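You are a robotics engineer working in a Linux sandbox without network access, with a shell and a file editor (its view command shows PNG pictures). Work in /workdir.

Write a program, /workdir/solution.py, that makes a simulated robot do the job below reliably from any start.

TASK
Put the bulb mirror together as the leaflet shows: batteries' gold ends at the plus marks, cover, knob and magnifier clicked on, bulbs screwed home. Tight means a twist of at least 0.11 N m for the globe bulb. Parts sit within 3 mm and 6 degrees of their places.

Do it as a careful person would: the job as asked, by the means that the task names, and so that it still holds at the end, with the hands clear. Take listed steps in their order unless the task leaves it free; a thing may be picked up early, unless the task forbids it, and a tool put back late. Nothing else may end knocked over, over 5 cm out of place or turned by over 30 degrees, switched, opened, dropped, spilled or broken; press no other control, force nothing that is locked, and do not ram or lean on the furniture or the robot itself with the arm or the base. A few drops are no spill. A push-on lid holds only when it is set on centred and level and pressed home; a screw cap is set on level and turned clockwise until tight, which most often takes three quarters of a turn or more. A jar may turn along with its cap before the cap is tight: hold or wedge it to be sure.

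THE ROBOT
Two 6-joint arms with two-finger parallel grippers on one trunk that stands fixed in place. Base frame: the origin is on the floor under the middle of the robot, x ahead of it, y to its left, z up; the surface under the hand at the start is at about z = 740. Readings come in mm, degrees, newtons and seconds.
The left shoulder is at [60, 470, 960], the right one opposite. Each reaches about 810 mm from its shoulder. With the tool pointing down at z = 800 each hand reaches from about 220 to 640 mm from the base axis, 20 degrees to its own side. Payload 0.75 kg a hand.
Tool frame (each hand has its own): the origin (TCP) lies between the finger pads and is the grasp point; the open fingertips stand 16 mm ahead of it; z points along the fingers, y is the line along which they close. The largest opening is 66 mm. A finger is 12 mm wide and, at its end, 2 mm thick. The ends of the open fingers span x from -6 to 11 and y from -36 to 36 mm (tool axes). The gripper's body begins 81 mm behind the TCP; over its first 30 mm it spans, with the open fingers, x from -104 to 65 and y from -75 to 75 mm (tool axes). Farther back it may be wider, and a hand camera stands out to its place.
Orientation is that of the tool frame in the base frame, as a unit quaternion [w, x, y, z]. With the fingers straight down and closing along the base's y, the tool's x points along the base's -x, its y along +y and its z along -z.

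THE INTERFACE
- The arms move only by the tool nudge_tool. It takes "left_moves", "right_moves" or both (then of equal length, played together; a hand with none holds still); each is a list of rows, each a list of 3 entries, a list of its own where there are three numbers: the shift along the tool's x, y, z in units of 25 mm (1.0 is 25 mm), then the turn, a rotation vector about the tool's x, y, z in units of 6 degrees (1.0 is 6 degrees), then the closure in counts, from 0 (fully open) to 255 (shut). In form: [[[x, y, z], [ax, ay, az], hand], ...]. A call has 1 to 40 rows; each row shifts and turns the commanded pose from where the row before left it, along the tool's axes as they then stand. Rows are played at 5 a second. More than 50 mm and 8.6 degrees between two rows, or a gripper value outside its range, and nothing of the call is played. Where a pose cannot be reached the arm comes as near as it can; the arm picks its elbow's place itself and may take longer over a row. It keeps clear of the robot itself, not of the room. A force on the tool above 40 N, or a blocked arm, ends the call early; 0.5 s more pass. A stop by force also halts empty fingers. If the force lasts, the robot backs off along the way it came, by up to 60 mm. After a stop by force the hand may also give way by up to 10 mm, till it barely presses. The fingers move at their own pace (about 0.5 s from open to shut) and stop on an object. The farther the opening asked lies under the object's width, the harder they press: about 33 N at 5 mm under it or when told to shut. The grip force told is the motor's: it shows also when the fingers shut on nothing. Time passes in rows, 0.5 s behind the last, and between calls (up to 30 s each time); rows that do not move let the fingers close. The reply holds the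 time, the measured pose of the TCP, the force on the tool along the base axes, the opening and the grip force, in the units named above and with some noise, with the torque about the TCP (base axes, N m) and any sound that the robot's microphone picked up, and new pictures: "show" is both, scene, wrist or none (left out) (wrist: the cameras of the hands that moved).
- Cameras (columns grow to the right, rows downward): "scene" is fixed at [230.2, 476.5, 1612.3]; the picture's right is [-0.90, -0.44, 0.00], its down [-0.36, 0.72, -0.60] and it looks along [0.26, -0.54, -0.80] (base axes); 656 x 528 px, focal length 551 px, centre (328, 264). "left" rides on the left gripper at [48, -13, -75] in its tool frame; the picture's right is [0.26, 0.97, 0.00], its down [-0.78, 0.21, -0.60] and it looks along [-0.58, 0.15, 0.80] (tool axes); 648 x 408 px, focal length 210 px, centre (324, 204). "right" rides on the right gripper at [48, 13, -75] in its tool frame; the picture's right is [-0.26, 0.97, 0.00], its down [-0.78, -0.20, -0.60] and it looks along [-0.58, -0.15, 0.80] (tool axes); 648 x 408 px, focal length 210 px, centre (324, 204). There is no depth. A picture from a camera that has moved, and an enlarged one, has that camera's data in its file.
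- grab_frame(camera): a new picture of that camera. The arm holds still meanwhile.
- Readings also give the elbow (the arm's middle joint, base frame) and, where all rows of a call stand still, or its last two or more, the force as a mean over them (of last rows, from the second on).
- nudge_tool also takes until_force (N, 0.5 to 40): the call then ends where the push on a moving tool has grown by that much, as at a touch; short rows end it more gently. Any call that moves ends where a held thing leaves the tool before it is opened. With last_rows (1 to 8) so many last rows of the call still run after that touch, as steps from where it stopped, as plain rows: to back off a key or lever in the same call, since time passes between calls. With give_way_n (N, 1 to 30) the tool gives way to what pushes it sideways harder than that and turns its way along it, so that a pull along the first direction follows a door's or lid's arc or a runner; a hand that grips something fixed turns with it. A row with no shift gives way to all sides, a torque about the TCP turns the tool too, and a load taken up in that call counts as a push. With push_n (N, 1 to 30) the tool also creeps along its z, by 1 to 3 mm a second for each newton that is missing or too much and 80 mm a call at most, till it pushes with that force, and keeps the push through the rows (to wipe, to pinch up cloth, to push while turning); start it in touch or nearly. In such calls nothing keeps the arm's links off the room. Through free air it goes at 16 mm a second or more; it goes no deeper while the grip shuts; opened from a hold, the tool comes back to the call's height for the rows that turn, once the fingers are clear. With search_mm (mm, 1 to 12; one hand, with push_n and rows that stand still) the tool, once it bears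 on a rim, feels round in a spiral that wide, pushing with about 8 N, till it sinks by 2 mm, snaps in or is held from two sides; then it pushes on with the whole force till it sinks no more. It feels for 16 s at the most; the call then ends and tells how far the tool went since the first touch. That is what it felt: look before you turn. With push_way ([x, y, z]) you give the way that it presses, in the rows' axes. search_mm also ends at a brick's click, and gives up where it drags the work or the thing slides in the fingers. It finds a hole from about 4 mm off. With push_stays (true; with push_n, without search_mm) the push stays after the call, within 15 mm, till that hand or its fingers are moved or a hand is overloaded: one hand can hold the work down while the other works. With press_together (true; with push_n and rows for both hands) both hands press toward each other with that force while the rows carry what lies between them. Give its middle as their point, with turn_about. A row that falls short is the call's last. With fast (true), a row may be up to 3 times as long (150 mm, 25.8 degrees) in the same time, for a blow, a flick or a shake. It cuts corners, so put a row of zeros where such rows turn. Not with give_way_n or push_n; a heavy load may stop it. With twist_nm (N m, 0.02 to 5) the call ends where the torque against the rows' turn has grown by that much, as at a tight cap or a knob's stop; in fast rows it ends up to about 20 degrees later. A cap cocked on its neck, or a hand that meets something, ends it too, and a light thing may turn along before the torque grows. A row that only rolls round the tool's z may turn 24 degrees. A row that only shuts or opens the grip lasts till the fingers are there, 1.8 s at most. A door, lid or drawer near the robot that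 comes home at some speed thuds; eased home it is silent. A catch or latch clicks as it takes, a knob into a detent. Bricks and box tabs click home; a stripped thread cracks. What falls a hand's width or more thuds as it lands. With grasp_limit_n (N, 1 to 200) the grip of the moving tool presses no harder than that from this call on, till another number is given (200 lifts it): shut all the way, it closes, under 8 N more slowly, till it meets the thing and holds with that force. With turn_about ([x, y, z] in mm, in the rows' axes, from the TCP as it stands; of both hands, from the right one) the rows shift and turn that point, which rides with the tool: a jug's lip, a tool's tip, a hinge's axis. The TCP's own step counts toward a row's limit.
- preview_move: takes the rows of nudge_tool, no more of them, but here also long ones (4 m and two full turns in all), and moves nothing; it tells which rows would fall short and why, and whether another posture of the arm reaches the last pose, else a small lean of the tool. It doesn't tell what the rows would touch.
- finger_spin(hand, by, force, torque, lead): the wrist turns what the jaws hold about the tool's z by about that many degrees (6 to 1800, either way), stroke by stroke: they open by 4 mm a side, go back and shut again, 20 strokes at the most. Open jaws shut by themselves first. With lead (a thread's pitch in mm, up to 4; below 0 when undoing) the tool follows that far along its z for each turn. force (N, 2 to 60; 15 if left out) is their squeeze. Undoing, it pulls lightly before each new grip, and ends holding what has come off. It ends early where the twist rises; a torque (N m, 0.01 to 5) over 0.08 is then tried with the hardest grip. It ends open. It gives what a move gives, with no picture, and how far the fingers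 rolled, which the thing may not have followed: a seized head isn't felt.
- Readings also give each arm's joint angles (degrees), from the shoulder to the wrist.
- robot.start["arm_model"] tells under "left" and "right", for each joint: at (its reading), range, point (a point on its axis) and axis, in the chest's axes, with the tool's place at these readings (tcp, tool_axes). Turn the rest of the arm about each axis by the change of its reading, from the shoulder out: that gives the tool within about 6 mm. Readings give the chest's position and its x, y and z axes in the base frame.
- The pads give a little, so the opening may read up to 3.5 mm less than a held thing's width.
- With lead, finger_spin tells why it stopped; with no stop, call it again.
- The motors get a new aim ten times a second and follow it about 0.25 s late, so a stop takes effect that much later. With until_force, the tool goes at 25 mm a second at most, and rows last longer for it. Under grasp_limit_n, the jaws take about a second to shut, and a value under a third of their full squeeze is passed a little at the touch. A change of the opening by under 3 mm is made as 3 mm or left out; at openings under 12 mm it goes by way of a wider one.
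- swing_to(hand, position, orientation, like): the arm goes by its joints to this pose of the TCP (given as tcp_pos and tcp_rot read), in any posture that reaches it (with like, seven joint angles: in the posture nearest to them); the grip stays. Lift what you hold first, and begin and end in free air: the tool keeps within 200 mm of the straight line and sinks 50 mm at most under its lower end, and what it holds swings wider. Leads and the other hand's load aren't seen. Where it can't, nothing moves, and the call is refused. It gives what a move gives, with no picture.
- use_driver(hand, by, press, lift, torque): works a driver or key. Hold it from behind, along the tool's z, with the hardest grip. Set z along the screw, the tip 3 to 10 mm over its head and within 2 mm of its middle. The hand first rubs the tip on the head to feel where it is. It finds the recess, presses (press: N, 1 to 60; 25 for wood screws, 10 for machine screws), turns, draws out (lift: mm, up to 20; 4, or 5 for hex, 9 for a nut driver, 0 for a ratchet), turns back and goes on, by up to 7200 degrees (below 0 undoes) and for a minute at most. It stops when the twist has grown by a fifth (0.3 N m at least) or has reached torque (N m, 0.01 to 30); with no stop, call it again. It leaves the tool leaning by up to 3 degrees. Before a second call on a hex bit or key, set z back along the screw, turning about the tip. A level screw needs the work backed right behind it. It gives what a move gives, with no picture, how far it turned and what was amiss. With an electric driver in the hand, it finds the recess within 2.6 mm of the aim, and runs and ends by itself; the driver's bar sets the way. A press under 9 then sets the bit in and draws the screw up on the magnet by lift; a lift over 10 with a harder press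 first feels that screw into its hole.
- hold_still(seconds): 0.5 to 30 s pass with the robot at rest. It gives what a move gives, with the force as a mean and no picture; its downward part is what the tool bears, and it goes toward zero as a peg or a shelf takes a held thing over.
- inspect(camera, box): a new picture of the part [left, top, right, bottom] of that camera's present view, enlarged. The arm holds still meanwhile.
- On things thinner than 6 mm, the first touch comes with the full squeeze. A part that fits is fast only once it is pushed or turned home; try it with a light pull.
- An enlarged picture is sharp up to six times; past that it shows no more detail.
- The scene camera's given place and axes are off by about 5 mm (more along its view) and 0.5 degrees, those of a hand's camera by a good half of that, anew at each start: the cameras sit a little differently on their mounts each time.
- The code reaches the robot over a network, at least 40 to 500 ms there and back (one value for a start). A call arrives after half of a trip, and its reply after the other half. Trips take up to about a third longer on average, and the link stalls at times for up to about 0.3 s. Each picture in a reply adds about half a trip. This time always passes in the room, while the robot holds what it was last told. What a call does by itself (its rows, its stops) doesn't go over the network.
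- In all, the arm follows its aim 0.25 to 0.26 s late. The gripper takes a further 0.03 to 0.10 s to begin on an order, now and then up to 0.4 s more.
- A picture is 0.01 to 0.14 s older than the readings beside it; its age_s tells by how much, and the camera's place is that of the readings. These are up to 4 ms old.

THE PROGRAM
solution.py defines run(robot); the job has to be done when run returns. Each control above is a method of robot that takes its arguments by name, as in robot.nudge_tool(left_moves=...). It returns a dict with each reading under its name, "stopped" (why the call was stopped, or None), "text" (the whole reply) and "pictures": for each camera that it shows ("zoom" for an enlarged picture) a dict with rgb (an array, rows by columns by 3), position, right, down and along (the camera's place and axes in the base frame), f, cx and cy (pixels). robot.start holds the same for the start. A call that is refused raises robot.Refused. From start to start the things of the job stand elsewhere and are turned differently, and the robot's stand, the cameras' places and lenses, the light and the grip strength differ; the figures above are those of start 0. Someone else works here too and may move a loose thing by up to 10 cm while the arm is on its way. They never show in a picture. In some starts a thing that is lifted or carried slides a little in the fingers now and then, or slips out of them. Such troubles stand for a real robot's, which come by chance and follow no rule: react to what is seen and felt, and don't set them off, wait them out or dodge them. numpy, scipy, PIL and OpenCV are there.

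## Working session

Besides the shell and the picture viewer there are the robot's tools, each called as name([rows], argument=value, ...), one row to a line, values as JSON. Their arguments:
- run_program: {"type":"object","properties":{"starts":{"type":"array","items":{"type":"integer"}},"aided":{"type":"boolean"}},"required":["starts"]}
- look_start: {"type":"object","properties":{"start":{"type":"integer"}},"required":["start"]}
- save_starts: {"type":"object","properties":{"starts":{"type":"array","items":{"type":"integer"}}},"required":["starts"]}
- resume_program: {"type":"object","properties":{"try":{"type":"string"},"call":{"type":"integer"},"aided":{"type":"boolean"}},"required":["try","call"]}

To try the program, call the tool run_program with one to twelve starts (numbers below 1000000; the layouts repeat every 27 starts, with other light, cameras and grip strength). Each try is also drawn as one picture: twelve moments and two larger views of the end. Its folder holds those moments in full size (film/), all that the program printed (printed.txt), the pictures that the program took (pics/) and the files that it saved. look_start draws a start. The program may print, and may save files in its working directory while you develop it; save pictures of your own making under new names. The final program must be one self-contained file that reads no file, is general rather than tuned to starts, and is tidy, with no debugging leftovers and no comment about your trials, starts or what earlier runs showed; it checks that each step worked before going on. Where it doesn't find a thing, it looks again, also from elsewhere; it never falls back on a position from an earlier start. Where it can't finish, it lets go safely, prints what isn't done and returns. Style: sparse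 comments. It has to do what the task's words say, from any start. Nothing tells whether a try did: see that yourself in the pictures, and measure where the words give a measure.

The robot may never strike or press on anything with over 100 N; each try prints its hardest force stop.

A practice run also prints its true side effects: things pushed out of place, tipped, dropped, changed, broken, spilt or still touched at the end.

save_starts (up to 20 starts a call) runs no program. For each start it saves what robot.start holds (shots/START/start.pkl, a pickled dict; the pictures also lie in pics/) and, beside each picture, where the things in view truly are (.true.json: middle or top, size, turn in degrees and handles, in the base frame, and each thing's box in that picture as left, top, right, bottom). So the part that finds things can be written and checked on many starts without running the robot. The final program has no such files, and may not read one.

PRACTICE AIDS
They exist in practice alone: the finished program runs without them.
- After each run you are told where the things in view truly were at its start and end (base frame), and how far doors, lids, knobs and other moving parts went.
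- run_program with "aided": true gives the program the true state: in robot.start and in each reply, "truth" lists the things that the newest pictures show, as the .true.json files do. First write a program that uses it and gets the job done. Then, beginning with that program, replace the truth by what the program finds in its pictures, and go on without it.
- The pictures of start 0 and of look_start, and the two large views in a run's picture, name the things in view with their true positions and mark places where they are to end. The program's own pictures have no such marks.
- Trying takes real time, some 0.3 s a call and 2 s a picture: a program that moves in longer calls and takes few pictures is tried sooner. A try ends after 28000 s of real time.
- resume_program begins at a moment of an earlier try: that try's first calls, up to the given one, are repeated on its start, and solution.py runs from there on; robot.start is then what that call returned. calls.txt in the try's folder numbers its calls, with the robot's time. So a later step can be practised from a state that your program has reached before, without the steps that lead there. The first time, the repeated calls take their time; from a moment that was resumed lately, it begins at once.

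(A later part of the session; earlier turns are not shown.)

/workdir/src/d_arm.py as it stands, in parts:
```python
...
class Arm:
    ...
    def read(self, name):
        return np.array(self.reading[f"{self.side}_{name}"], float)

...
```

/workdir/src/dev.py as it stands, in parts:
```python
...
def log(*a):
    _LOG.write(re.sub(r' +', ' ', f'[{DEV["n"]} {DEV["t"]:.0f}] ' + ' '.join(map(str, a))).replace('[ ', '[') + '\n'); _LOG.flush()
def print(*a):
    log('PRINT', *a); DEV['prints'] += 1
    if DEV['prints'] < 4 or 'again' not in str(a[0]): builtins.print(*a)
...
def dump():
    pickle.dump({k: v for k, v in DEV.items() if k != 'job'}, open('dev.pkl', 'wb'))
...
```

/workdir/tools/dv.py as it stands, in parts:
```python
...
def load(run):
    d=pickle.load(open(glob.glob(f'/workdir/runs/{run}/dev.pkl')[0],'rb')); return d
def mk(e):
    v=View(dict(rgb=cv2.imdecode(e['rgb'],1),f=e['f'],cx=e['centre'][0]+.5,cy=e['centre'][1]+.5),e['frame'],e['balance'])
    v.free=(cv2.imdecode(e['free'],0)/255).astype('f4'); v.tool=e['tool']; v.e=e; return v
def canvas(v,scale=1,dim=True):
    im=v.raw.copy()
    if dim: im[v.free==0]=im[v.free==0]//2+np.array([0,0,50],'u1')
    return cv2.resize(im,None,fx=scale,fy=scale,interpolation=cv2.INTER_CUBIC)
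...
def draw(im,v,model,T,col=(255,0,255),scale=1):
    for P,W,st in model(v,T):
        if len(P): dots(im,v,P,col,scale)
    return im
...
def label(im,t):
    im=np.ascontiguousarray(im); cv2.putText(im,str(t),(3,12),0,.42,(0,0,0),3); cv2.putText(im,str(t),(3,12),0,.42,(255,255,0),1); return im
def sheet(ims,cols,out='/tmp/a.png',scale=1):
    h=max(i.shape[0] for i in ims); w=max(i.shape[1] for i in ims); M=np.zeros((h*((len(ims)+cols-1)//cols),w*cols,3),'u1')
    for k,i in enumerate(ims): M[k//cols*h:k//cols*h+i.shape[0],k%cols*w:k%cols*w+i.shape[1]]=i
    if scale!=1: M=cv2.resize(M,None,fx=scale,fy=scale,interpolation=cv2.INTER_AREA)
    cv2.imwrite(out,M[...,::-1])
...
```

run_program(starts=[0,2,3,4,5,6,7,8,9,10,11,12], aided=true)

```text
start 0: the program ran to its end; ended at 1373 s after 655 calls; force stops 0; side effects: none; picture: runs/020_start0/film.png
truly, at the start (base frame, mm): bulb mirror middle [525.0, -100.0, 762.0], turned -90.0 degrees; battery middle [347.0, 133.0, 747.0], turned -170.0 degrees; battery middle [491.0, 73.0, 747.0], turned 1.0 degrees; battery cover middle [437.0, 219.0, 756.0], turned 106.0 degrees; dimmer knob middle [386.0, -294.0, 748.0], turned -58.0 degrees; round magnifier middle [506.0, -521.0, 755.0], turned 7.0 degrees; globe bulb middle [526.0, 309.0, 762.0], turned 63.0 degrees; globe bulb middle [595.0, 297.0, 760.0], turned 105.0 degrees; globe bulb middle [587.0, 152.0, 775.0], turned -85.0 degrees; globe bulb middle [543.0, -378.0, 760.0], turned -85.0 degrees; globe bulb middle [521.0, -449.0, 760.0], turned -173.0 degrees; globe bulb middle [580.0, -515.0, 775.0], turned -85.0 degrees; battery tray middle [536.0, 213.0, 749.0], turned -85.0 degrees
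truly, at the end (base frame, mm): bulb mirror middle [387.0, -163.0, 762.0], turned -92.0 degrees; battery cover middle [297.0, -130.0, 777.0], turned 88.0 degrees; dimmer knob middle [293.0, -245.0, 774.0], turned -31.0 degrees; round magnifier middle [370.0, -207.0, 777.0], turned 24.0 degrees; globe bulb middle [416.0, -46.0, 797.0], turned 97.0 degrees; globe bulb middle [343.0, -280.0, 797.0], turned 105.0 degrees; globe bulb middle [481.0, -48.0, 797.0], turned -119.0 degrees; globe bulb middle [473.0, -284.0, 797.0], turned 141.0 degrees; globe bulb middle [408.0, -282.0, 797.0], turned -75.0 degrees; globe bulb middle [351.0, -44.0, 797.0], turned -8.0 degrees; bulb tray middle [532.0, -454.0, 749.0], turned -86.0 degrees; battery tray middle [539.0, 213.0, 749.0], turned -85.0 degrees; blue pyjama top middle [693.0, 529.0, 776.0], its own corners (two of the hem, then the upper outer ends) [[614.0, 525.0, 745.0], [686.0, 533.0, 745.0], [742.0, 431.0, 745.0], [638.0, 606.0, 745.0]], the middle of its top edge [777.0, 506.0, 749.0], 20% lying open; wash tub middle [690.0, 520.0, 785.0], turned -90.0 degrees
the left hand missed its grip; trying again
the left hand missed its grip; trying again
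right bulb 3 did not enter; trying again
The bulb mirror is put together.

start 2: the program ran to its end; ended at 465 s after 295 calls; force stops 0; side effects: none; picture: runs/020_start2/film.png
truly, at the start (base frame, mm): bulb mirror middle [525.0, -100.0, 762.0], turned -90.0 degrees; battery middle [454.0, 293.0, 752.0], turned -149.0 degrees; battery middle [354.0, 176.0, 747.0], turned -40.0 degrees; battery cover middle [434.0, 189.0, 756.0], turned -86.0 degrees; dimmer knob middle [417.0, -286.0, 748.0], turned 78.0 degrees; round magnifier middle [422.0, -472.0, 755.0], turned 9.0 degrees; globe bulb middle [651.0, 305.0, 761.0], turned 41.0 degrees; globe bulb middle [556.0, 265.0, 760.0], turned -75.0 degrees; globe bulb middle [540.0, 90.0, 755.0], turned -74.0 degrees; globe bulb middle [473.0, -357.0, 760.0], turned -98.0 degrees; globe bulb middle [586.0, -420.0, 760.0], turned -82.0 degrees; globe bulb middle [555.0, -488.0, 775.0], turned -90.0 degrees; bulb tray middle [510.0, -423.0, 749.0], turned -90.0 degrees; battery tray middle [531.0, 223.0, 749.0], turned -90.0 degrees
truly, at the end (base frame, mm): bulb mirror middle [398.0, -63.0, 762.0], turned -105.0 degrees; battery cover middle [317.0, -6.0, 781.0], turned -106.0 degrees; dimmer knob middle [417.0, -286.0, 748.0], turned 78.0 degrees; round magnifier middle [422.0, -472.0, 755.0], turned 9.0 degrees; globe bulb middle [651.0, 305.0, 761.0], turned 41.0 degrees; globe bulb middle [556.0, 265.0, 760.0], turned -75.0 degrees; globe bulb middle [540.0, 90.0, 755.0], turned -74.0 degrees; globe bulb middle [473.0, -357.0, 760.0], turned -98.0 degrees; globe bulb middle [586.0, -420.0, 760.0], turned -82.0 degrees; globe bulb middle [555.0, -488.0, 775.0], turned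 -90.0 degrees; bulb tray middle [510.0, -423.0, 749.0], turned -90.0 degrees; battery tray middle [531.0, 223.0, 749.0], turned -90.0 degrees; blue pyjama top middle [693.0, 529.0, 776.0], its own corners (two of the hem, then the upper outer ends) [[614.0, 525.0, 745.0], [686.0, 533.0, 745.0], [742.0, 431.0, 745.0], [638.0, 606.0, 745.0]], the middle of its top edge [777.0, 506.0, 749.0], 20% lying open; wash tub middle [690.0, 520.0, 785.0], turned -90.0 degrees
the mirror is not where it was; trying again
battery 1 did not click; trying again
cover did not click; trying again
Not done: cover, knob, magnifier, left bulb 1, left bulb 2, left bulb 3, right bulb 1, right bulb 2, right bulb 3

start 3: the program crashed; ended at 737 s after 349 calls; force stops 7, the hardest at 46 N; side effects: mir knob on the floor; picture: runs/020_start3/film.png
truly, at the start (base frame, mm): bulb mirror middle [510.0, -118.0, 762.0], turned -174.0 degrees; battery middle [452.0, 70.0, 747.0], turned 125.0 degrees; battery middle [486.0, 267.0, 752.0], turned 115.0 degrees; battery cover middle [417.0, 236.0, 756.0], turned -95.0 degrees; dimmer knob middle [375.0, -297.0, 748.0], turned 50.0 degrees; round magnifier middle [422.0, -438.0, 755.0], turned 170.0 degrees; globe bulb middle [556.0, 314.0, 761.0], turned -56.0 degrees; globe bulb middle [529.0, 228.0, 760.0], turned -135.0 degrees; globe bulb middle [484.0, 150.0, 762.0], turned -102.0 degrees; globe bulb middle [532.0, -304.0, 761.0], turned -13.0 degrees; globe bulb middle [538.0, -376.0, 760.0], turned 102.0 degrees; globe bulb middle [521.0, -558.0, 755.0], turned -31.0 degrees; battery tray middle [512.0, 227.0, 749.0], turned -95.0 degrees; bulb tray middle [514.0, -396.0, 749.0], turned -93.0 degrees
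truly, at the end (base frame, mm): bulb mirror middle [409.0, -80.0, 761.0], turned 176.0 degrees; battery cover middle [445.0, 10.0, 776.0], turned 176.0 degrees; round magnifier middle [422.0, -438.0, 755.0], turned 170.0 degrees; globe bulb middle [558.0, 313.0, 761.0], turned -56.0 degrees; globe bulb middle [521.0, 226.0, 760.0], turned -157.0 degrees; globe bulb middle [482.0, 151.0, 761.0], turned -159.0 degrees; globe bulb middle [532.0, -304.0, 761.0], turned -13.0 degrees; globe bulb middle [538.0, -376.0, 760.0], turned 101.0 degrees; globe bulb middle [521.0, -558.0, 755.0], turned -31.0 degrees; bulb tray middle [514.0, -396.0, 749.0], turned -93.0 degrees; battery tray middle [513.0, 227.0, 749.0], turned -95.0 degrees; blue pyjama top middle [693.0, 529.0, 776.0], its own corners (two of the hem, then the upper outer ends) [[614.0, 525.0, 745.0], [686.0, 533.0, 745.0], [742.0, 431.0, 745.0], [638.0, 606.0, 745.0]], the middle of its top edge [777.0, 506.0, 749.0], 20% lying open; wash tub middle [690.0, 520.0, 785.0], turned -90.0 degrees
the mirror is not where it was; trying again
no knob was found; trying again
the mirror is not where it was; trying again
Not done: knob, magnifier, left bulb 1, left bulb 2, left bulb 3, right bulb 1, right bulb 2, right bulb 3
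Traceback (most recent call last):
  File "solution.py", line 1992, in run
    dev_run(robot, )
    ~~~~~~~^^^^^^^^^
  File "solution.py", line 1990, in dev_run
    DEV['stop'] = None; log('END'); dump()
                                    ~~~~^^
  File "solution.py", line 1903, in dump
    pickle.dump({k: v for k, v in DEV.items() if k != 'job'}, open('dev.pkl', 'wb'))
    ~~~~~~~~~~~^^^^^^^^^^^^^^^^^^^^^^^^^^^^^^^^^^^^^^^^^^^^^^^^^^^^^^^^^^^^^^^^^^^^^
_pickle.PicklingError: Can't pickle <class '<run_path>.View'>: import of module '<run_path>' failed

start 4: the program crashed; ended at 1375 s after 682 calls; force stops 1, the hardest at 40 N; side effects: none; picture: runs/020_start4/film.png
truly, at the start (base frame, mm): bulb mirror middle [538.0, -70.0, 762.0], turned 87.0 degrees; battery middle [342.0, 87.0, 747.0], turned -156.0 degrees; battery middle [493.0, 233.0, 752.0], turned 151.0 degrees; battery cover middle [427.0, 231.0, 756.0], turned -90.0 degrees; dimmer knob middle [486.0, -352.0, 753.0], turned -78.0 degrees; round magnifier middle [373.0, -529.0, 750.0], turned 53.0 degrees; globe bulb middle [547.0, 314.0, 760.0], turned -35.0 degrees; globe bulb middle [660.0, 292.0, 759.0], turned 37.0 degrees; globe bulb middle [539.0, 158.0, 760.0], turned 112.0 degrees; globe bulb middle [541.0, -349.0, 775.0], turned -78.0 degrees; globe bulb middle [529.0, -427.0, 760.0], turned -12.0 degrees; globe bulb middle [587.0, -550.0, 755.0], turned -119.0 degrees; battery tray middle [522.0, 231.0, 749.0], turned -90.0 degrees; bulb tray middle [511.0, -423.0, 749.0], turned -78.0 degrees
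truly, at the end (base frame, mm): bulb mirror middle [393.0, -128.0, 762.0], turned 82.0 degrees; battery cover middle [480.0, -170.0, 777.0], turned -97.0 degrees; dimmer knob middle [495.0, -56.0, 774.0], turned 17.0 degrees; round magnifier middle [414.0, -87.0, 777.0], turned 101.0 degrees; globe bulb middle [448.0, -17.0, 797.0], turned 117.0 degrees; globe bulb middle [335.0, 445.0, 755.0], turned 116.0 degrees; globe bulb middle [383.0, -8.0, 797.0], turned 99.0 degrees; globe bulb middle [417.0, -251.0, 797.0], turned 7.0 degrees; globe bulb middle [352.0, -242.0, 797.0], turned -173.0 degrees; globe bulb middle [288.0, -234.0, 797.0], turned -93.0 degrees; bulb tray middle [511.0, -423.0, 749.0], turned -78.0 degrees; battery tray middle [527.0, 229.0, 749.0], turned -90.0 degrees; blue pyjama top middle [693.0, 529.0, 776.0], its own corners (two of the hem, then the upper outer ends) [[614.0, 525.0, 745.0], [686.0, 533.0, 745.0], [742.0, 431.0, 745.0], [638.0, 606.0, 745.0]], the middle of its top edge [777.0, 506.0, 749.0], 20% lying open; wash tub middle [690.0, 520.0, 785.0], turned -90.0 degrees
the left hand missed its grip; trying again
the cover is not where it was; trying again
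the mirror is not where it was; trying again
Not done: right bulb 1
Traceback (most recent call last):
  File "solution.py", line 1992, in run
    dev_run(robot, )
    ~~~~~~~^^^^^^^^^
  File "solution.py", line 1990, in dev_run
    DEV['stop'] = None; log('END'); dump()
                                    ~~~~^^
  File "solution.py", line 1903, in dump
    pickle.dump({k: v for k, v in DEV.items() if k != 'job'}, open('dev.pkl', 'wb'))
    ~~~~~~~~~~~^^^^^^^^^^^^^^^^^^^^^^^^^^^^^^^^^^^^^^^^^^^^^^^^^^^^^^^^^^^^^^^^^^^^^
_pickle.PicklingError: Can't pickle <class '<run_path>.View'>: import of module '<run_path>' failed

start 5: the program ran to its end; ended at 509 s after 184 calls; force stops 0; side effects: mir cell1 on the floor; picture: runs/020_start5/film.png
truly, at the start (base frame, mm): bulb mirror middle [519.0, -107.0, 762.0], turned -91.0 degrees; battery middle [498.0, 271.0, 752.0], turned 85.0 degrees; battery middle [418.0, 84.0, 747.0], turned -47.0 degrees; battery cover middle [420.0, 215.0, 756.0], turned -90.0 degrees; dimmer knob middle [412.0, -351.0, 753.0], turned -34.0 degrees; round magnifier middle [411.0, -483.0, 755.0], turned 90.0 degrees; globe bulb middle [489.0, 367.0, 755.0], turned 56.0 degrees; globe bulb middle [589.0, 262.0, 760.0], turned 76.0 degrees; globe bulb middle [544.0, 120.0, 761.0], turned -64.0 degrees; globe bulb middle [568.0, -322.0, 761.0], turned 87.0 degrees; globe bulb middle [568.0, -442.0, 760.0], turned -94.0 degrees; globe bulb middle [485.0, -567.0, 755.0], turned -116.0 degrees; battery tray middle [515.0, 215.0, 749.0], turned -90.0 degrees; bulb tray middle [507.0, -401.0, 749.0], turned -85.0 degrees
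truly, at the end (base frame, mm): bulb mirror middle [410.0, -116.0, 762.0], turned -92.0 degrees; battery middle [320.0, -54.0, 776.0], turned -93.0 degrees; battery cover middle [420.0, 215.0, 756.0], turned -90.0 degrees; dimmer knob middle [412.0, -351.0, 753.0], turned -34.0 degrees; round magnifier middle [411.0, -483.0, 755.0], turned 90.0 degrees; globe bulb middle [489.0, 367.0, 755.0], turned 56.0 degrees; globe bulb middle [589.0, 262.0, 760.0], turned 78.0 degrees; globe bulb middle [544.0, 120.0, 761.0], turned -64.0 degrees; globe bulb middle [568.0, -322.0, 761.0], turned 87.0 degrees; globe bulb middle [568.0, -442.0, 760.0], turned -96.0 degrees; globe bulb middle [485.0, -567.0, 755.0], turned -116.0 degrees; bulb tray middle [507.0, -401.0, 749.0], turned -85.0 degrees; battery tray middle [515.0, 215.0, 749.0], turned -90.0 degrees; blue pyjama top middle [693.0, 529.0, 776.0], its own corners (two of the hem, then the upper outer ends) [[614.0, 525.0, 745.0], [686.0, 533.0, 745.0], [742.0, 431.0, 745.0], [638.0, 606.0, 745.0]], the middle of its top edge [777.0, 506.0, 749.0], 20% lying open; wash tub middle [690.0, 520.0, 785.0], turned -90.0 degrees
the mirror is not where it was; trying again
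the mirror is not where it was; trying again
the mirror is not where it was; trying again
Not done: battery 1, cover, knob, magnifier, left bulb 1, left bulb 2, left bulb 3, right bulb 1, right bulb 2, right bulb 3

start 6: the program ran to its end; ended at 1507 s after 660 calls; force stops 0; side effects: none; picture: runs/020_start6/film.png
truly, at the start (base frame, mm): bulb mirror middle [514.0, -119.0, 762.0], turned -87.0 degrees; battery middle [469.0, 354.0, 747.0], turned -164.0 degrees; battery middle [489.0, 283.0, 752.0], turned 160.0 degrees; battery cover middle [430.0, 194.0, 756.0], turned -85.0 degrees; dimmer knob middle [443.0, -370.0, 753.0], turned -41.0 degrees; round magnifier middle [440.0, -493.0, 755.0], turned 75.0 degrees; globe bulb middle [611.0, 252.0, 760.0], turned -63.0 degrees; globe bulb middle [549.0, 184.0, 760.0], turned -84.0 degrees; globe bulb middle [572.0, 112.0, 762.0], turned -7.0 degrees; globe bulb middle [535.0, -345.0, 760.0], turned -173.0 degrees; globe bulb middle [541.0, -415.0, 760.0], turned -144.0 degrees; globe bulb middle [538.0, -550.0, 755.0], turned -163.0 degrees; bulb tray middle [525.0, -427.0, 749.0], turned -97.0 degrees; battery tray middle [525.0, 202.0, 749.0], turned -85.0 degrees; mirror leaflet middle [816.0, -77.0, 873.0], turned -86.0 degrees
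truly, at the end (base frame, mm): bulb mirror middle [390.0, -79.0, 762.0], turned -88.0 degrees; battery cover middle [297.0, -52.0, 777.0], turned -88.0 degrees; dimmer knob middle [301.0, -167.0, 774.0], turned 12.0 degrees; round magnifier middle [376.0, -124.0, 777.0], turned 127.0 degrees; globe bulb middle [411.0, 40.0, 797.0], turned 111.0 degrees; globe bulb middle [476.0, 42.0, 797.0], turned 101.0 degrees; globe bulb middle [354.0, -198.0, 797.0], turned 47.0 degrees; globe bulb middle [484.0, -194.0, 797.0], turned 152.0 degrees; globe bulb middle [419.0, -196.0, 797.0], turned 178.0 degrees; globe bulb middle [346.0, 37.0, 797.0], turned -145.0 degrees; bulb tray middle [522.0, -426.0, 749.0], turned -97.0 degrees; blue pyjama top middle [693.0, 529.0, 776.0], its own corners (two of the hem, then the upper outer ends) [[614.0, 525.0, 745.0], [686.0, 533.0, 745.0], [742.0, 431.0, 745.0], [638.0, 606.0, 745.0]], the middle of its top edge [777.0, 506.0, 749.0], 20% lying open; wash tub middle [690.0, 520.0, 785.0], turned -90.0 degrees; battery tray middle [534.0, 200.0, 749.0], turned -84.0 degrees
the left hand missed its grip; trying again
the left hand missed its grip; trying again
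the left hand missed its grip; trying again
The bulb mirror is put together.

start 7: the program ran to its end; ended at 1376 s after 698 calls; force stops 0; side effects: none; picture: runs/020_start7/film.png
truly, at the start (base frame, mm): bulb mirror middle [525.0, -100.0, 762.0], turned -112.0 degrees; battery middle [461.0, 357.0, 747.0], turned 150.0 degrees; battery middle [343.0, 162.0, 747.0], turned -145.0 degrees; battery cover middle [420.0, 215.0, 756.0], turned -90.0 degrees; dimmer knob middle [468.0, -328.0, 753.0], turned 30.0 degrees; round magnifier middle [416.0, -470.0, 755.0], turned -30.0 degrees; globe bulb middle [602.0, 282.0, 760.0], turned -180.0 degrees; globe bulb middle [533.0, 209.0, 765.0], turned -172.0 degrees; globe bulb middle [579.0, 134.0, 760.0], turned -107.0 degrees; globe bulb middle [576.0, -370.0, 760.0], turned -80.0 degrees; globe bulb middle [558.0, -410.0, 775.0], turned -88.0 degrees; globe bulb middle [628.0, -456.0, 761.0], turned 65.0 degrees; battery tray middle [515.0, 215.0, 749.0], turned -90.0 degrees
truly, at the end (base frame, mm): bulb mirror middle [392.0, -57.0, 762.0], turned -91.0 degrees; battery cover middle [300.0, -26.0, 777.0], turned -91.0 degrees; dimmer knob middle [299.0, -141.0, 774.0], turned 30.0 degrees; round magnifier middle [375.0, -101.0, 777.0], turned -1.0 degrees; globe bulb middle [353.0, 61.0, 797.0], turned 76.0 degrees; globe bulb middle [483.0, 60.0, 797.0], turned 119.0 degrees; globe bulb middle [351.0, -175.0, 797.0], turned 103.0 degrees; globe bulb middle [416.0, -176.0, 797.0], turned -167.0 degrees; globe bulb middle [418.0, 60.0, 797.0], turned -72.0 degrees; globe bulb middle [481.0, -176.0, 797.0], turned -140.0 degrees; battery tray middle [514.0, 215.0, 749.0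], turned -90.0 degrees; bulb tray middle [511.0, -413.0, 749.0], turned -88.0 degrees; blue pyjama top middle [693.0, 529.0, 776.0], its own corners (two of the hem, then the upper outer ends) [[614.0, 525.0, 745.0], [686.0, 533.0, 745.0], [742.0, 431.0, 745.0], [638.0, 606.0, 745.0]], the middle of its top edge [777.0, 506.0, 749.0], 20% lying open; wash tub middle [690.0, 520.0, 785.0], turned -90.0 degrees
the mirror is not where it was; trying again
the mirror is not where it was; trying again
the mirror is not where it was; trying again
The bulb mirror is put together.

start 8: the program crashed; ended at 2051 s after 833 calls; force stops 0; side effects: mir bulb1 on the floor; mir bulb2 on the floor; mir bulb4 on the floor; picture: runs/020_start8/film.png
truly, at the start (base frame, mm): bulb mirror middle [524.0, -127.0, 762.0], turned -5.0 degrees; battery middle [488.0, 352.0, 747.0], turned 86.0 degrees; battery middle [419.0, 285.0, 752.0], turned -77.0 degrees; battery cover middle [353.0, 137.0, 751.0], turned -104.0 degrees; dimmer knob middle [445.0, -362.0, 753.0], turned 141.0 degrees; round magnifier middle [355.0, -438.0, 750.0], turned 170.0 degrees; globe bulb middle [560.0, 280.0, 775.0], turned -90.0 degrees; globe bulb middle [522.0, 200.0, 760.0], turned 22.0 degrees; globe bulb middle [549.0, 99.0, 758.0], turned -157.0 degrees; globe bulb middle [595.0, -314.0, 760.0], turned 130.0 degrees; globe bulb middle [583.0, -394.0, 775.0], turned -84.0 degrees; globe bulb middle [482.0, -464.0, 760.0], turned 116.0 degrees; battery tray middle [515.0, 215.0, 749.0], turned -90.0 degrees
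truly, at the end (base frame, mm): bulb mirror middle [399.0, -127.0, 761.0], turned 5.0 degrees; battery cover middle [377.0, -221.0, 776.0], turned -175.0 degrees; dimmer knob middle [491.0, -212.0, 774.0], turned 171.0 degrees; round magnifier middle [444.0, -139.0, 776.0], turned 175.0 degrees; globe bulb middle [285.0, -177.0, 795.0], turned 163.0 degrees; globe bulb middle [279.0, -112.0, 795.0], turned -44.0 degrees; globe bulb middle [273.0, -48.0, 795.0], turned -67.0 degrees; bulb tray middle [537.0, -400.0, 749.0], turned -84.0 degrees; battery tray middle [515.0, 215.0, 749.0], turned -90.0 degrees; blue pyjama top middle [693.0, 529.0, 776.0], its own corners (two of the hem, then the upper outer ends) [[614.0, 525.0, 745.0], [686.0, 533.0, 745.0], [742.0, 431.0, 745.0], [638.0, 606.0, 745.0]], the middle of its top edge [777.0, 506.0, 749.0], 20% lying open; wash tub middle [690.0, 520.0, 785.0], turned -90.0 degrees
the battery has been moved; trying again
the mirror is not where it was; trying again
the mirror is not where it was; trying again
Not done: right bulb 1, right bulb 2, right bulb 3
Traceback (most recent call last):
  File "solution.py", line 1992, in run
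    dev_run(robot, )
    ~~~~~~~^^^^^^^^^
  File "solution.py", line 1990, in dev_run
    DEV['stop'] = None; log('END'); dump()
                                    ~~~~^^
  File "solution.py", line 1903, in dump
    pickle.dump({k: v for k, v in DEV.items() if k != 'job'}, open('dev.pkl', 'wb'))
    ~~~~~~~~~~~^^^^^^^^^^^^^^^^^^^^^^^^^^^^^^^^^^^^^^^^^^^^^^^^^^^^^^^^^^^^^^^^^^^^^
_pickle.PicklingError: Can't pickle <class '<run_path>.View'>: import of module '<run_path>' failed

start 9: the program ran to its end; ended at 1316 s after 690 calls; force stops 0; side effects: none; picture: runs/020_start9/film.png
truly, at the start (base frame, mm): bulb mirror middle [557.0, -49.0, 762.0], turned -88.0 degrees; battery middle [513.0, 255.0, 752.0], turned -51.0 degrees; battery middle [353.0, 180.0, 747.0], turned -127.0 degrees; battery cover middle [445.0, 265.0, 756.0], turned -98.0 degrees; dimmer knob middle [501.0, -242.0, 748.0], turned 133.0 degrees; round magnifier middle [506.0, -497.0, 755.0], turned -45.0 degrees; globe bulb middle [599.0, 336.0, 766.0], turned 74.0 degrees; globe bulb middle [584.0, 245.0, 775.0], turned -98.0 degrees; globe bulb middle [532.0, 201.0, 760.0], turned 86.0 degrees; globe bulb middle [574.0, -308.0, 760.0], turned 105.0 degrees; globe bulb middle [605.0, -394.0, 764.0], turned 24.0 degrees; globe bulb middle [752.0, -459.0, 755.0], turned 131.0 degrees; bulb tray middle [531.0, -409.0, 749.0], turned -76.0 degrees; battery tray middle [539.0, 252.0, 749.0], turned -98.0 degrees
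truly, at the end (base frame, mm): bulb mirror middle [459.0, -29.0, 762.0], turned -95.0 degrees; battery cover middle [370.0, 9.0, 777.0], turned -95.0 degrees; dimmer knob middle [360.0, -105.0, 774.0], turned 41.0 degrees; round magnifier middle [440.0, -71.0, 777.0], turned 70.0 degrees; globe bulb middle [430.0, 92.0, 797.0], turned 125.0 degrees; globe bulb middle [559.0, 81.0, 797.0], turned -140.0 degrees; globe bulb middle [495.0, 87.0, 797.0], turned 93.0 degrees; globe bulb middle [474.0, -148.0, 797.0], turned 88.0 degrees; globe bulb middle [539.0, -154.0, 797.0], turned -129.0 degrees; globe bulb middle [409.0, -143.0, 797.0], turned 108.0 degrees; bulb tray middle [531.0, -409.0, 749.0], turned -76.0 degrees; battery tray middle [538.0, 254.0, 749.0], turned -98.0 degrees; wash tub middle [690.0, 570.0, 785.0], turned -90.0 degrees; blue pyjama top middle [693.0, 579.0, 776.0], its own corners (two of the hem, then the upper outer ends) [[614.0, 575.0, 745.0], [686.0, 583.0, 745.0], [742.0, 481.0, 745.0], [638.0, 656.0, 745.0]], the middle of its top edge [777.0, 556.0, 749.0], 20% lying open
the left hand missed its grip; trying again
the mirror is not where it was; trying again
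the mirror is not where it was; trying again
The bulb mirror is put together.

start 10: the program ran to its end; ended at 1645 s after 684 calls; force stops 0; side effects: none; picture: runs/020_start10/film.png
truly, at the start (base frame, mm): bulb mirror middle [575.0, -100.0, 762.0], turned -90.0 degrees; battery middle [466.0, 91.0, 747.0], turned -32.0 degrees; battery middle [394.0, 234.0, 747.0], turned -139.0 degrees; battery cover middle [470.0, 215.0, 756.0], turned -90.0 degrees; dimmer knob middle [503.0, -288.0, 748.0], turned 38.0 degrees; round magnifier middle [483.0, -483.0, 755.0], turned -89.0 degrees; globe bulb middle [617.0, 306.0, 761.0], turned -164.0 degrees; globe bulb middle [610.0, 215.0, 775.0], turned -90.0 degrees; globe bulb middle [635.0, 131.0, 761.0], turned -61.0 degrees; globe bulb middle [578.0, -347.0, 762.0], turned -21.0 degrees; globe bulb middle [587.0, -441.0, 775.0], turned -89.0 degrees; globe bulb middle [609.0, -482.0, 760.0], turned 79.0 degrees; battery tray middle [565.0, 215.0, 749.0], turned -90.0 degrees; bulb tray middle [542.0, -442.0, 749.0], turned -89.0 degrees
truly, at the end (base frame, mm): bulb mirror middle [485.0, -127.0, 762.0], turned -83.0 degrees; battery cover middle [390.0, -109.0, 777.0], turned -82.0 degrees; dimmer knob middle [405.0, -223.0, 774.0], turned 116.0 degrees; round magnifier middle [475.0, -173.0, 777.0], turned -41.0 degrees; globe bulb middle [525.0, -241.0, 797.0], turned -101.0 degrees; globe bulb middle [559.0, 2.0, 797.0], turned -110.0 degrees; globe bulb middle [461.0, -249.0, 797.0], turned -50.0 degrees; globe bulb middle [590.0, -232.0, 797.0], turned 174.0 degrees; globe bulb middle [495.0, -7.0, 797.0], turned -117.0 degrees; globe bulb middle [430.0, -15.0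, 797.0], turned 146.0 degrees; bulb tray middle [539.0, -442.0, 749.0], turned -88.0 degrees
knob did not click; trying again
the right hand missed its grip; trying again
the right hand missed its grip; trying again
The bulb mirror is put together.

start 11: the program ran to its end; ended at 1387 s after 820 calls; force stops 0; side effects: none; picture: runs/020_start11/film.png
truly, at the start (base frame, mm): bulb mirror middle [552.0, -123.0, 762.0], turned 8.0 degrees; battery middle [405.0, 143.0, 747.0], turned 31.0 degrees; battery middle [446.0, 70.0, 747.0], turned -152.0 degrees; battery cover middle [470.0, 215.0, 756.0], turned -90.0 degrees; dimmer knob middle [459.0, -356.0, 753.0], turned -15.0 degrees; round magnifier middle [508.0, -547.0, 750.0], turned -173.0 degrees; globe bulb middle [645.0, 287.0, 760.0], turned 161.0 degrees; globe bulb middle [553.0, 237.0, 760.0], turned 105.0 degrees; globe bulb middle [582.0, 118.0, 762.0], turned -167.0 degrees; globe bulb middle [559.0, -345.0, 775.0], turned -80.0 degrees; globe bulb middle [606.0, -411.0, 760.0], turned 54.0 degrees; globe bulb middle [543.0, -476.0, 760.0], turned -62.0 degrees; battery tray middle [565.0, 215.0, 749.0], turned -90.0 degrees
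truly, at the end (base frame, mm): bulb mirror middle [448.0, -159.0, 761.0], turned 0.0 degrees; battery cover middle [418.0, -251.0, 775.0], turned -179.0 degrees; dimmer knob middle [533.0, -250.0, 774.0], turned -76.0 degrees; round magnifier middle [492.0, -174.0, 776.0], turned -42.0 degrees; globe bulb middle [645.0, 287.0, 760.0], turned 161.0 degrees; globe bulb middle [564.0, -68.0, 797.0], turned 149.0 degrees; globe bulb middle [582.0, 118.0, 762.0], turned -167.0 degrees; globe bulb middle [328.0, -70.0, 795.0], turned -50.0 degrees; globe bulb middle [330.0, -200.0, 795.0], turned -97.0 degrees; globe bulb middle [329.0, -135.0, 795.0], turned -122.0 degrees; bulb tray middle [525.0, -417.0, 749.0], turned -80.0 degrees
the battery has been moved; trying again
the mirror is not where it was; trying again
the mirror is not where it was; trying again
Not done: right bulb 1, right bulb 2, right bulb 3

start 12: the program ran to its end; ended at 2533 s after 1108 calls; force stops 0; side effects: mir bulb2 on the floor; picture: runs/020_start12/film.png
truly, at the start (base frame, mm): bulb mirror middle [549.0, -113.0, 762.0], turned 18.0 degrees; battery middle [392.0, 208.0, 747.0], turned -150.0 degrees; battery middle [393.0, 97.0, 747.0], turned 109.0 degrees; battery cover middle [475.0, 230.0, 756.0], turned -92.0 degrees; dimmer knob middle [566.0, -372.0, 753.0], turned -19.0 degrees; round magnifier middle [475.0, -471.0, 755.0], turned -46.0 degrees; globe bulb middle [673.0, 284.0, 761.0], turned -60.0 degrees; globe bulb middle [583.0, 280.0, 760.0], turned -73.0 degrees; globe bulb middle [583.0, 92.0, 756.0], turned -88.0 degrees; globe bulb middle [617.0, -378.0, 775.0], turned -100.0 degrees; globe bulb middle [599.0, -469.0, 760.0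], turned -49.0 degrees; globe bulb middle [618.0, -599.0, 755.0], turned 165.0 degrees; battery tray middle [570.0, 228.0, 749.0], turned -92.0 degrees
truly, at the end (base frame, mm): bulb mirror middle [460.0, -177.0, 761.0], turned -1.0 degrees; battery cover middle [428.0, -269.0, 776.0], turned 179.0 degrees; dimmer knob middle [543.0, -270.0, 775.0], turned 13.0 degrees; round magnifier middle [504.0, -194.0, 776.0], turned -8.0 degrees; globe bulb middle [341.0, -215.0, 795.0], turned -114.0 degrees; globe bulb middle [579.0, -89.0, 797.0], turned 46.0 degrees; globe bulb middle [343.0, -85.0, 795.0], turned -105.0 degrees; globe bulb middle [342.0, -150.0, 795.0], turned -156.0 degrees; globe bulb middle [578.0, -154.0, 797.0], turned -97.0 degrees; bulb tray middle [561.0, -433.0, 749.0], turned -100.0 degrees
battery 1 did not click; trying again
battery 1 did not click; trying again
battery 2 did not click; trying again
Not done: right bulb 3
```

```bash
cd /workdir
cat > tools/dig.py <<'E'
import sys,re,glob,collections
for d in sorted(glob.glob(f'/workdir/runs/{sys.argv[1]}_start*'),key=lambda d:int(d.split('start')[-1])):
    if len(sys.argv)>2 and d.split('start')[-1] not in sys.argv[2:]: continue
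    L=open(d+'/log.txt').read().split('\n'); act=''; out=[]; c=collections.Counter()
    for l in L:
        m=re.match(r'\[(\d+) (\d+)\] (.*)',l)
        if not m: continue
        n,t,x=m.groups()
        if re.match('[A-Z_]{4,}',x) and not x.startswith('PRINT'): act=x.split('[')[0].strip().lower(); c[x.split()[0]]+=1
        if x.startswith('PRINT') and 'again' in x:
            out.append(f"{n}:{act[:6]}:"+x[6:].replace('; trying again','').replace('the mirror is not where it was','M?').replace('the ','').replace('hand ','')[:44])
    print(d.split('/')[-1],'pull',c['PULL_MIRROR'],'lay',c['LAY_DOWN'],'|',' | '.join(out))
E
python tools/dig.py 020
```

```text
020_start0 pull 3 lay 2 | 543:fetch :left missed its grip | 553:fetch :left missed its grip | 610:insert:right bulb 3 did not enter
020_start2 pull 2 lay 0 | 118:press_:M? | 135:press_:battery 1 did not click | 184:press_:cover did not click | 196:press_:cover did not click | 209:press_:cover did not click | 220:press_:cover did not click | 232:press_:cover did not click | 244:press_:cover did not click | 256:press_:cover did not click | 269:press_:cover did not click | 282:press_:cover did not click | 294:press_:cover did not click
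020_start3 pull 2 lay 0 | 164:insert:M? | 188:search:no knob was found | 214:press_:M? | 233:press_:M? | 252:press_:M? | 270:press_:M? | 289:press_:M? | 309:press_:M? | 329:press_:M? | 348:press_:M?
020_start4 pull 2 lay 4 | 131:fetch :left missed its grip | 134:fetch :cover is not where it was | 289:screw_:M? | 565:fetch :left missed its grip | 576:fetch :left missed its grip | 587:fetch :left missed its grip | 616:fetch :left missed its grip | 627:insert:M? | 631:insert:M? | 635:insert:M? | 639:insert:M? | 643:insert:M? | 656:insert:right bulb 1 did not enter | 657:insert:M? | 661:insert:M? | 665:insert:M? | 669:insert:M? | 673:insert:M? | 677:insert:M?
020_start5 pull 3 lay 0 | 76:insert:M? | 80:insert:M? | 84:insert:M? | 88:insert:M? | 92:insert:M? | 96:insert:M? | 100:insert:M? | 104:insert:M? | 108:insert:M? | 112:insert:M? | 116:insert:battery slipped out of left hand | 143:insert:battery 2 did not enter | 183:search:no battery was found
020_start6 pull 2 lay 2 | 331:fetch :left missed its grip | 341:fetch :left missed its grip | 353:fetch :left missed its grip | 430:fetch :right missed its grip | 565:survey:left missed its grip
020_start7 pull 2 lay 2 | 44:pull_m:M? | 100:insert:M? | 107:insert:M? | 114:insert:M? | 215:search:M? | 241:insert:M? | 414:insert:M? | 582:screw_:M?
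020_start8 pull 1 lay 4 | 116:fetch :battery has been moved | 265:insert:M? | 288:insert:M? | 455:screw_:left bulb 3 is not in its seat | 555:search:no bulb was found | 573:search:no bulb was found | 591:search:no bulb was found | 609:search:no bulb was found | 627:search:no bulb was found | 645:search:no bulb was found | 663:search:no bulb was found | 681:search:no bulb was found | 696:search:M? | 724:search:no bulb was found | 742:search:no bulb was found | 760:search:no bulb was found | 778:search:no bulb was found | 796:search:no bulb was found | 814:search:no bulb was found | 832:search:no bulb was found
020_start9 pull 3 lay 2 | 375:fetch :left missed its grip | 511:screw_:M? | 525:screw_:M?
020_start10 pull 6 lay 3 | 207:press_:knob did not click | 447:fetch :right missed its grip | 457:fetch :right missed its grip
020_start11 pull 1 lay 2 | 77:fetch :battery has been moved | 479:screw_:M? | 501:screw_:M? | 523:screw_:M? | 547:screw_:M? | 570:screw_:M? | 593:screw_:M? | 617:screw_:M? | 639:screw_:M? | 661:screw_:M? | 682:screw_:M? | 705:screw_:M? | 728:screw_:M? | 752:screw_:M? | 774:screw_:M? | 796:screw_:M? | 819:screw_:M?
020_start12 pull 2 lay 7 | 99:press_:battery 1 did not click | 111:press_:battery 1 did not click | 177:press_:battery 2 did not click | 189:press_:battery 2 did not click | 201:press_:battery 2 did not click | 214:press_:battery 2 did not click | 226:press_:battery 2 did not click | 321:press_:knob did not click | 535:screw_:left bulb 3 is not in its seat | 806:screw_:M? | 855:search:no bulb was found | 873:search:no bulb was found | 891:search:no bulb was found | 909:search:no bulb was found | 927:search:no bulb was found | 945:search:no bulb was found | 963:search:no bulb was found | 981:search:no bulb was found | 999:search:no bulb was found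 | 1017:search:no bulb was found | 1035:search:no bulb was found | 1053:search:no bulb was found | 1071:search:no bulb was found | 1089:search:no bulb was found | 1107:search:no bulb was found
```

```bash
cd /workdir; sed -i "s/if k != 'job'}/if k not in ('job', 'zoom', 'stop')}/" src/dev.py
cat > /tmp/p.py <<'E'
exec(open('/workdir/tools/dv.py').read())
ims=[]; F=[]
for s in (2,5,7,9,11,12):
    d=load(f'020_start{s}'); seen=set(); k=0
    for e in d['views']:
        if e['tag']=='mirror' and e['share']<0.72 and e['act']!='find_mirror':
            if e['n'] in seen: continue
            seen.add(e['n']); F.append((s,e))
            if s in(5,11) and len(seen)>1: continue
            v=mk(e); im=canvas(v); draw(im,v,mirror_edges,e['fit']); ims.append(label(im,f"{s} {e['n']} {e['act']} {e['share']:.2f}"))
pickle.dump(F,open('/tmp/F.pkl','wb')); print(len(ims))
sheet(ims[:12],3,scale=0.8)
E
python /tmp/p.py
```

```text
15
```

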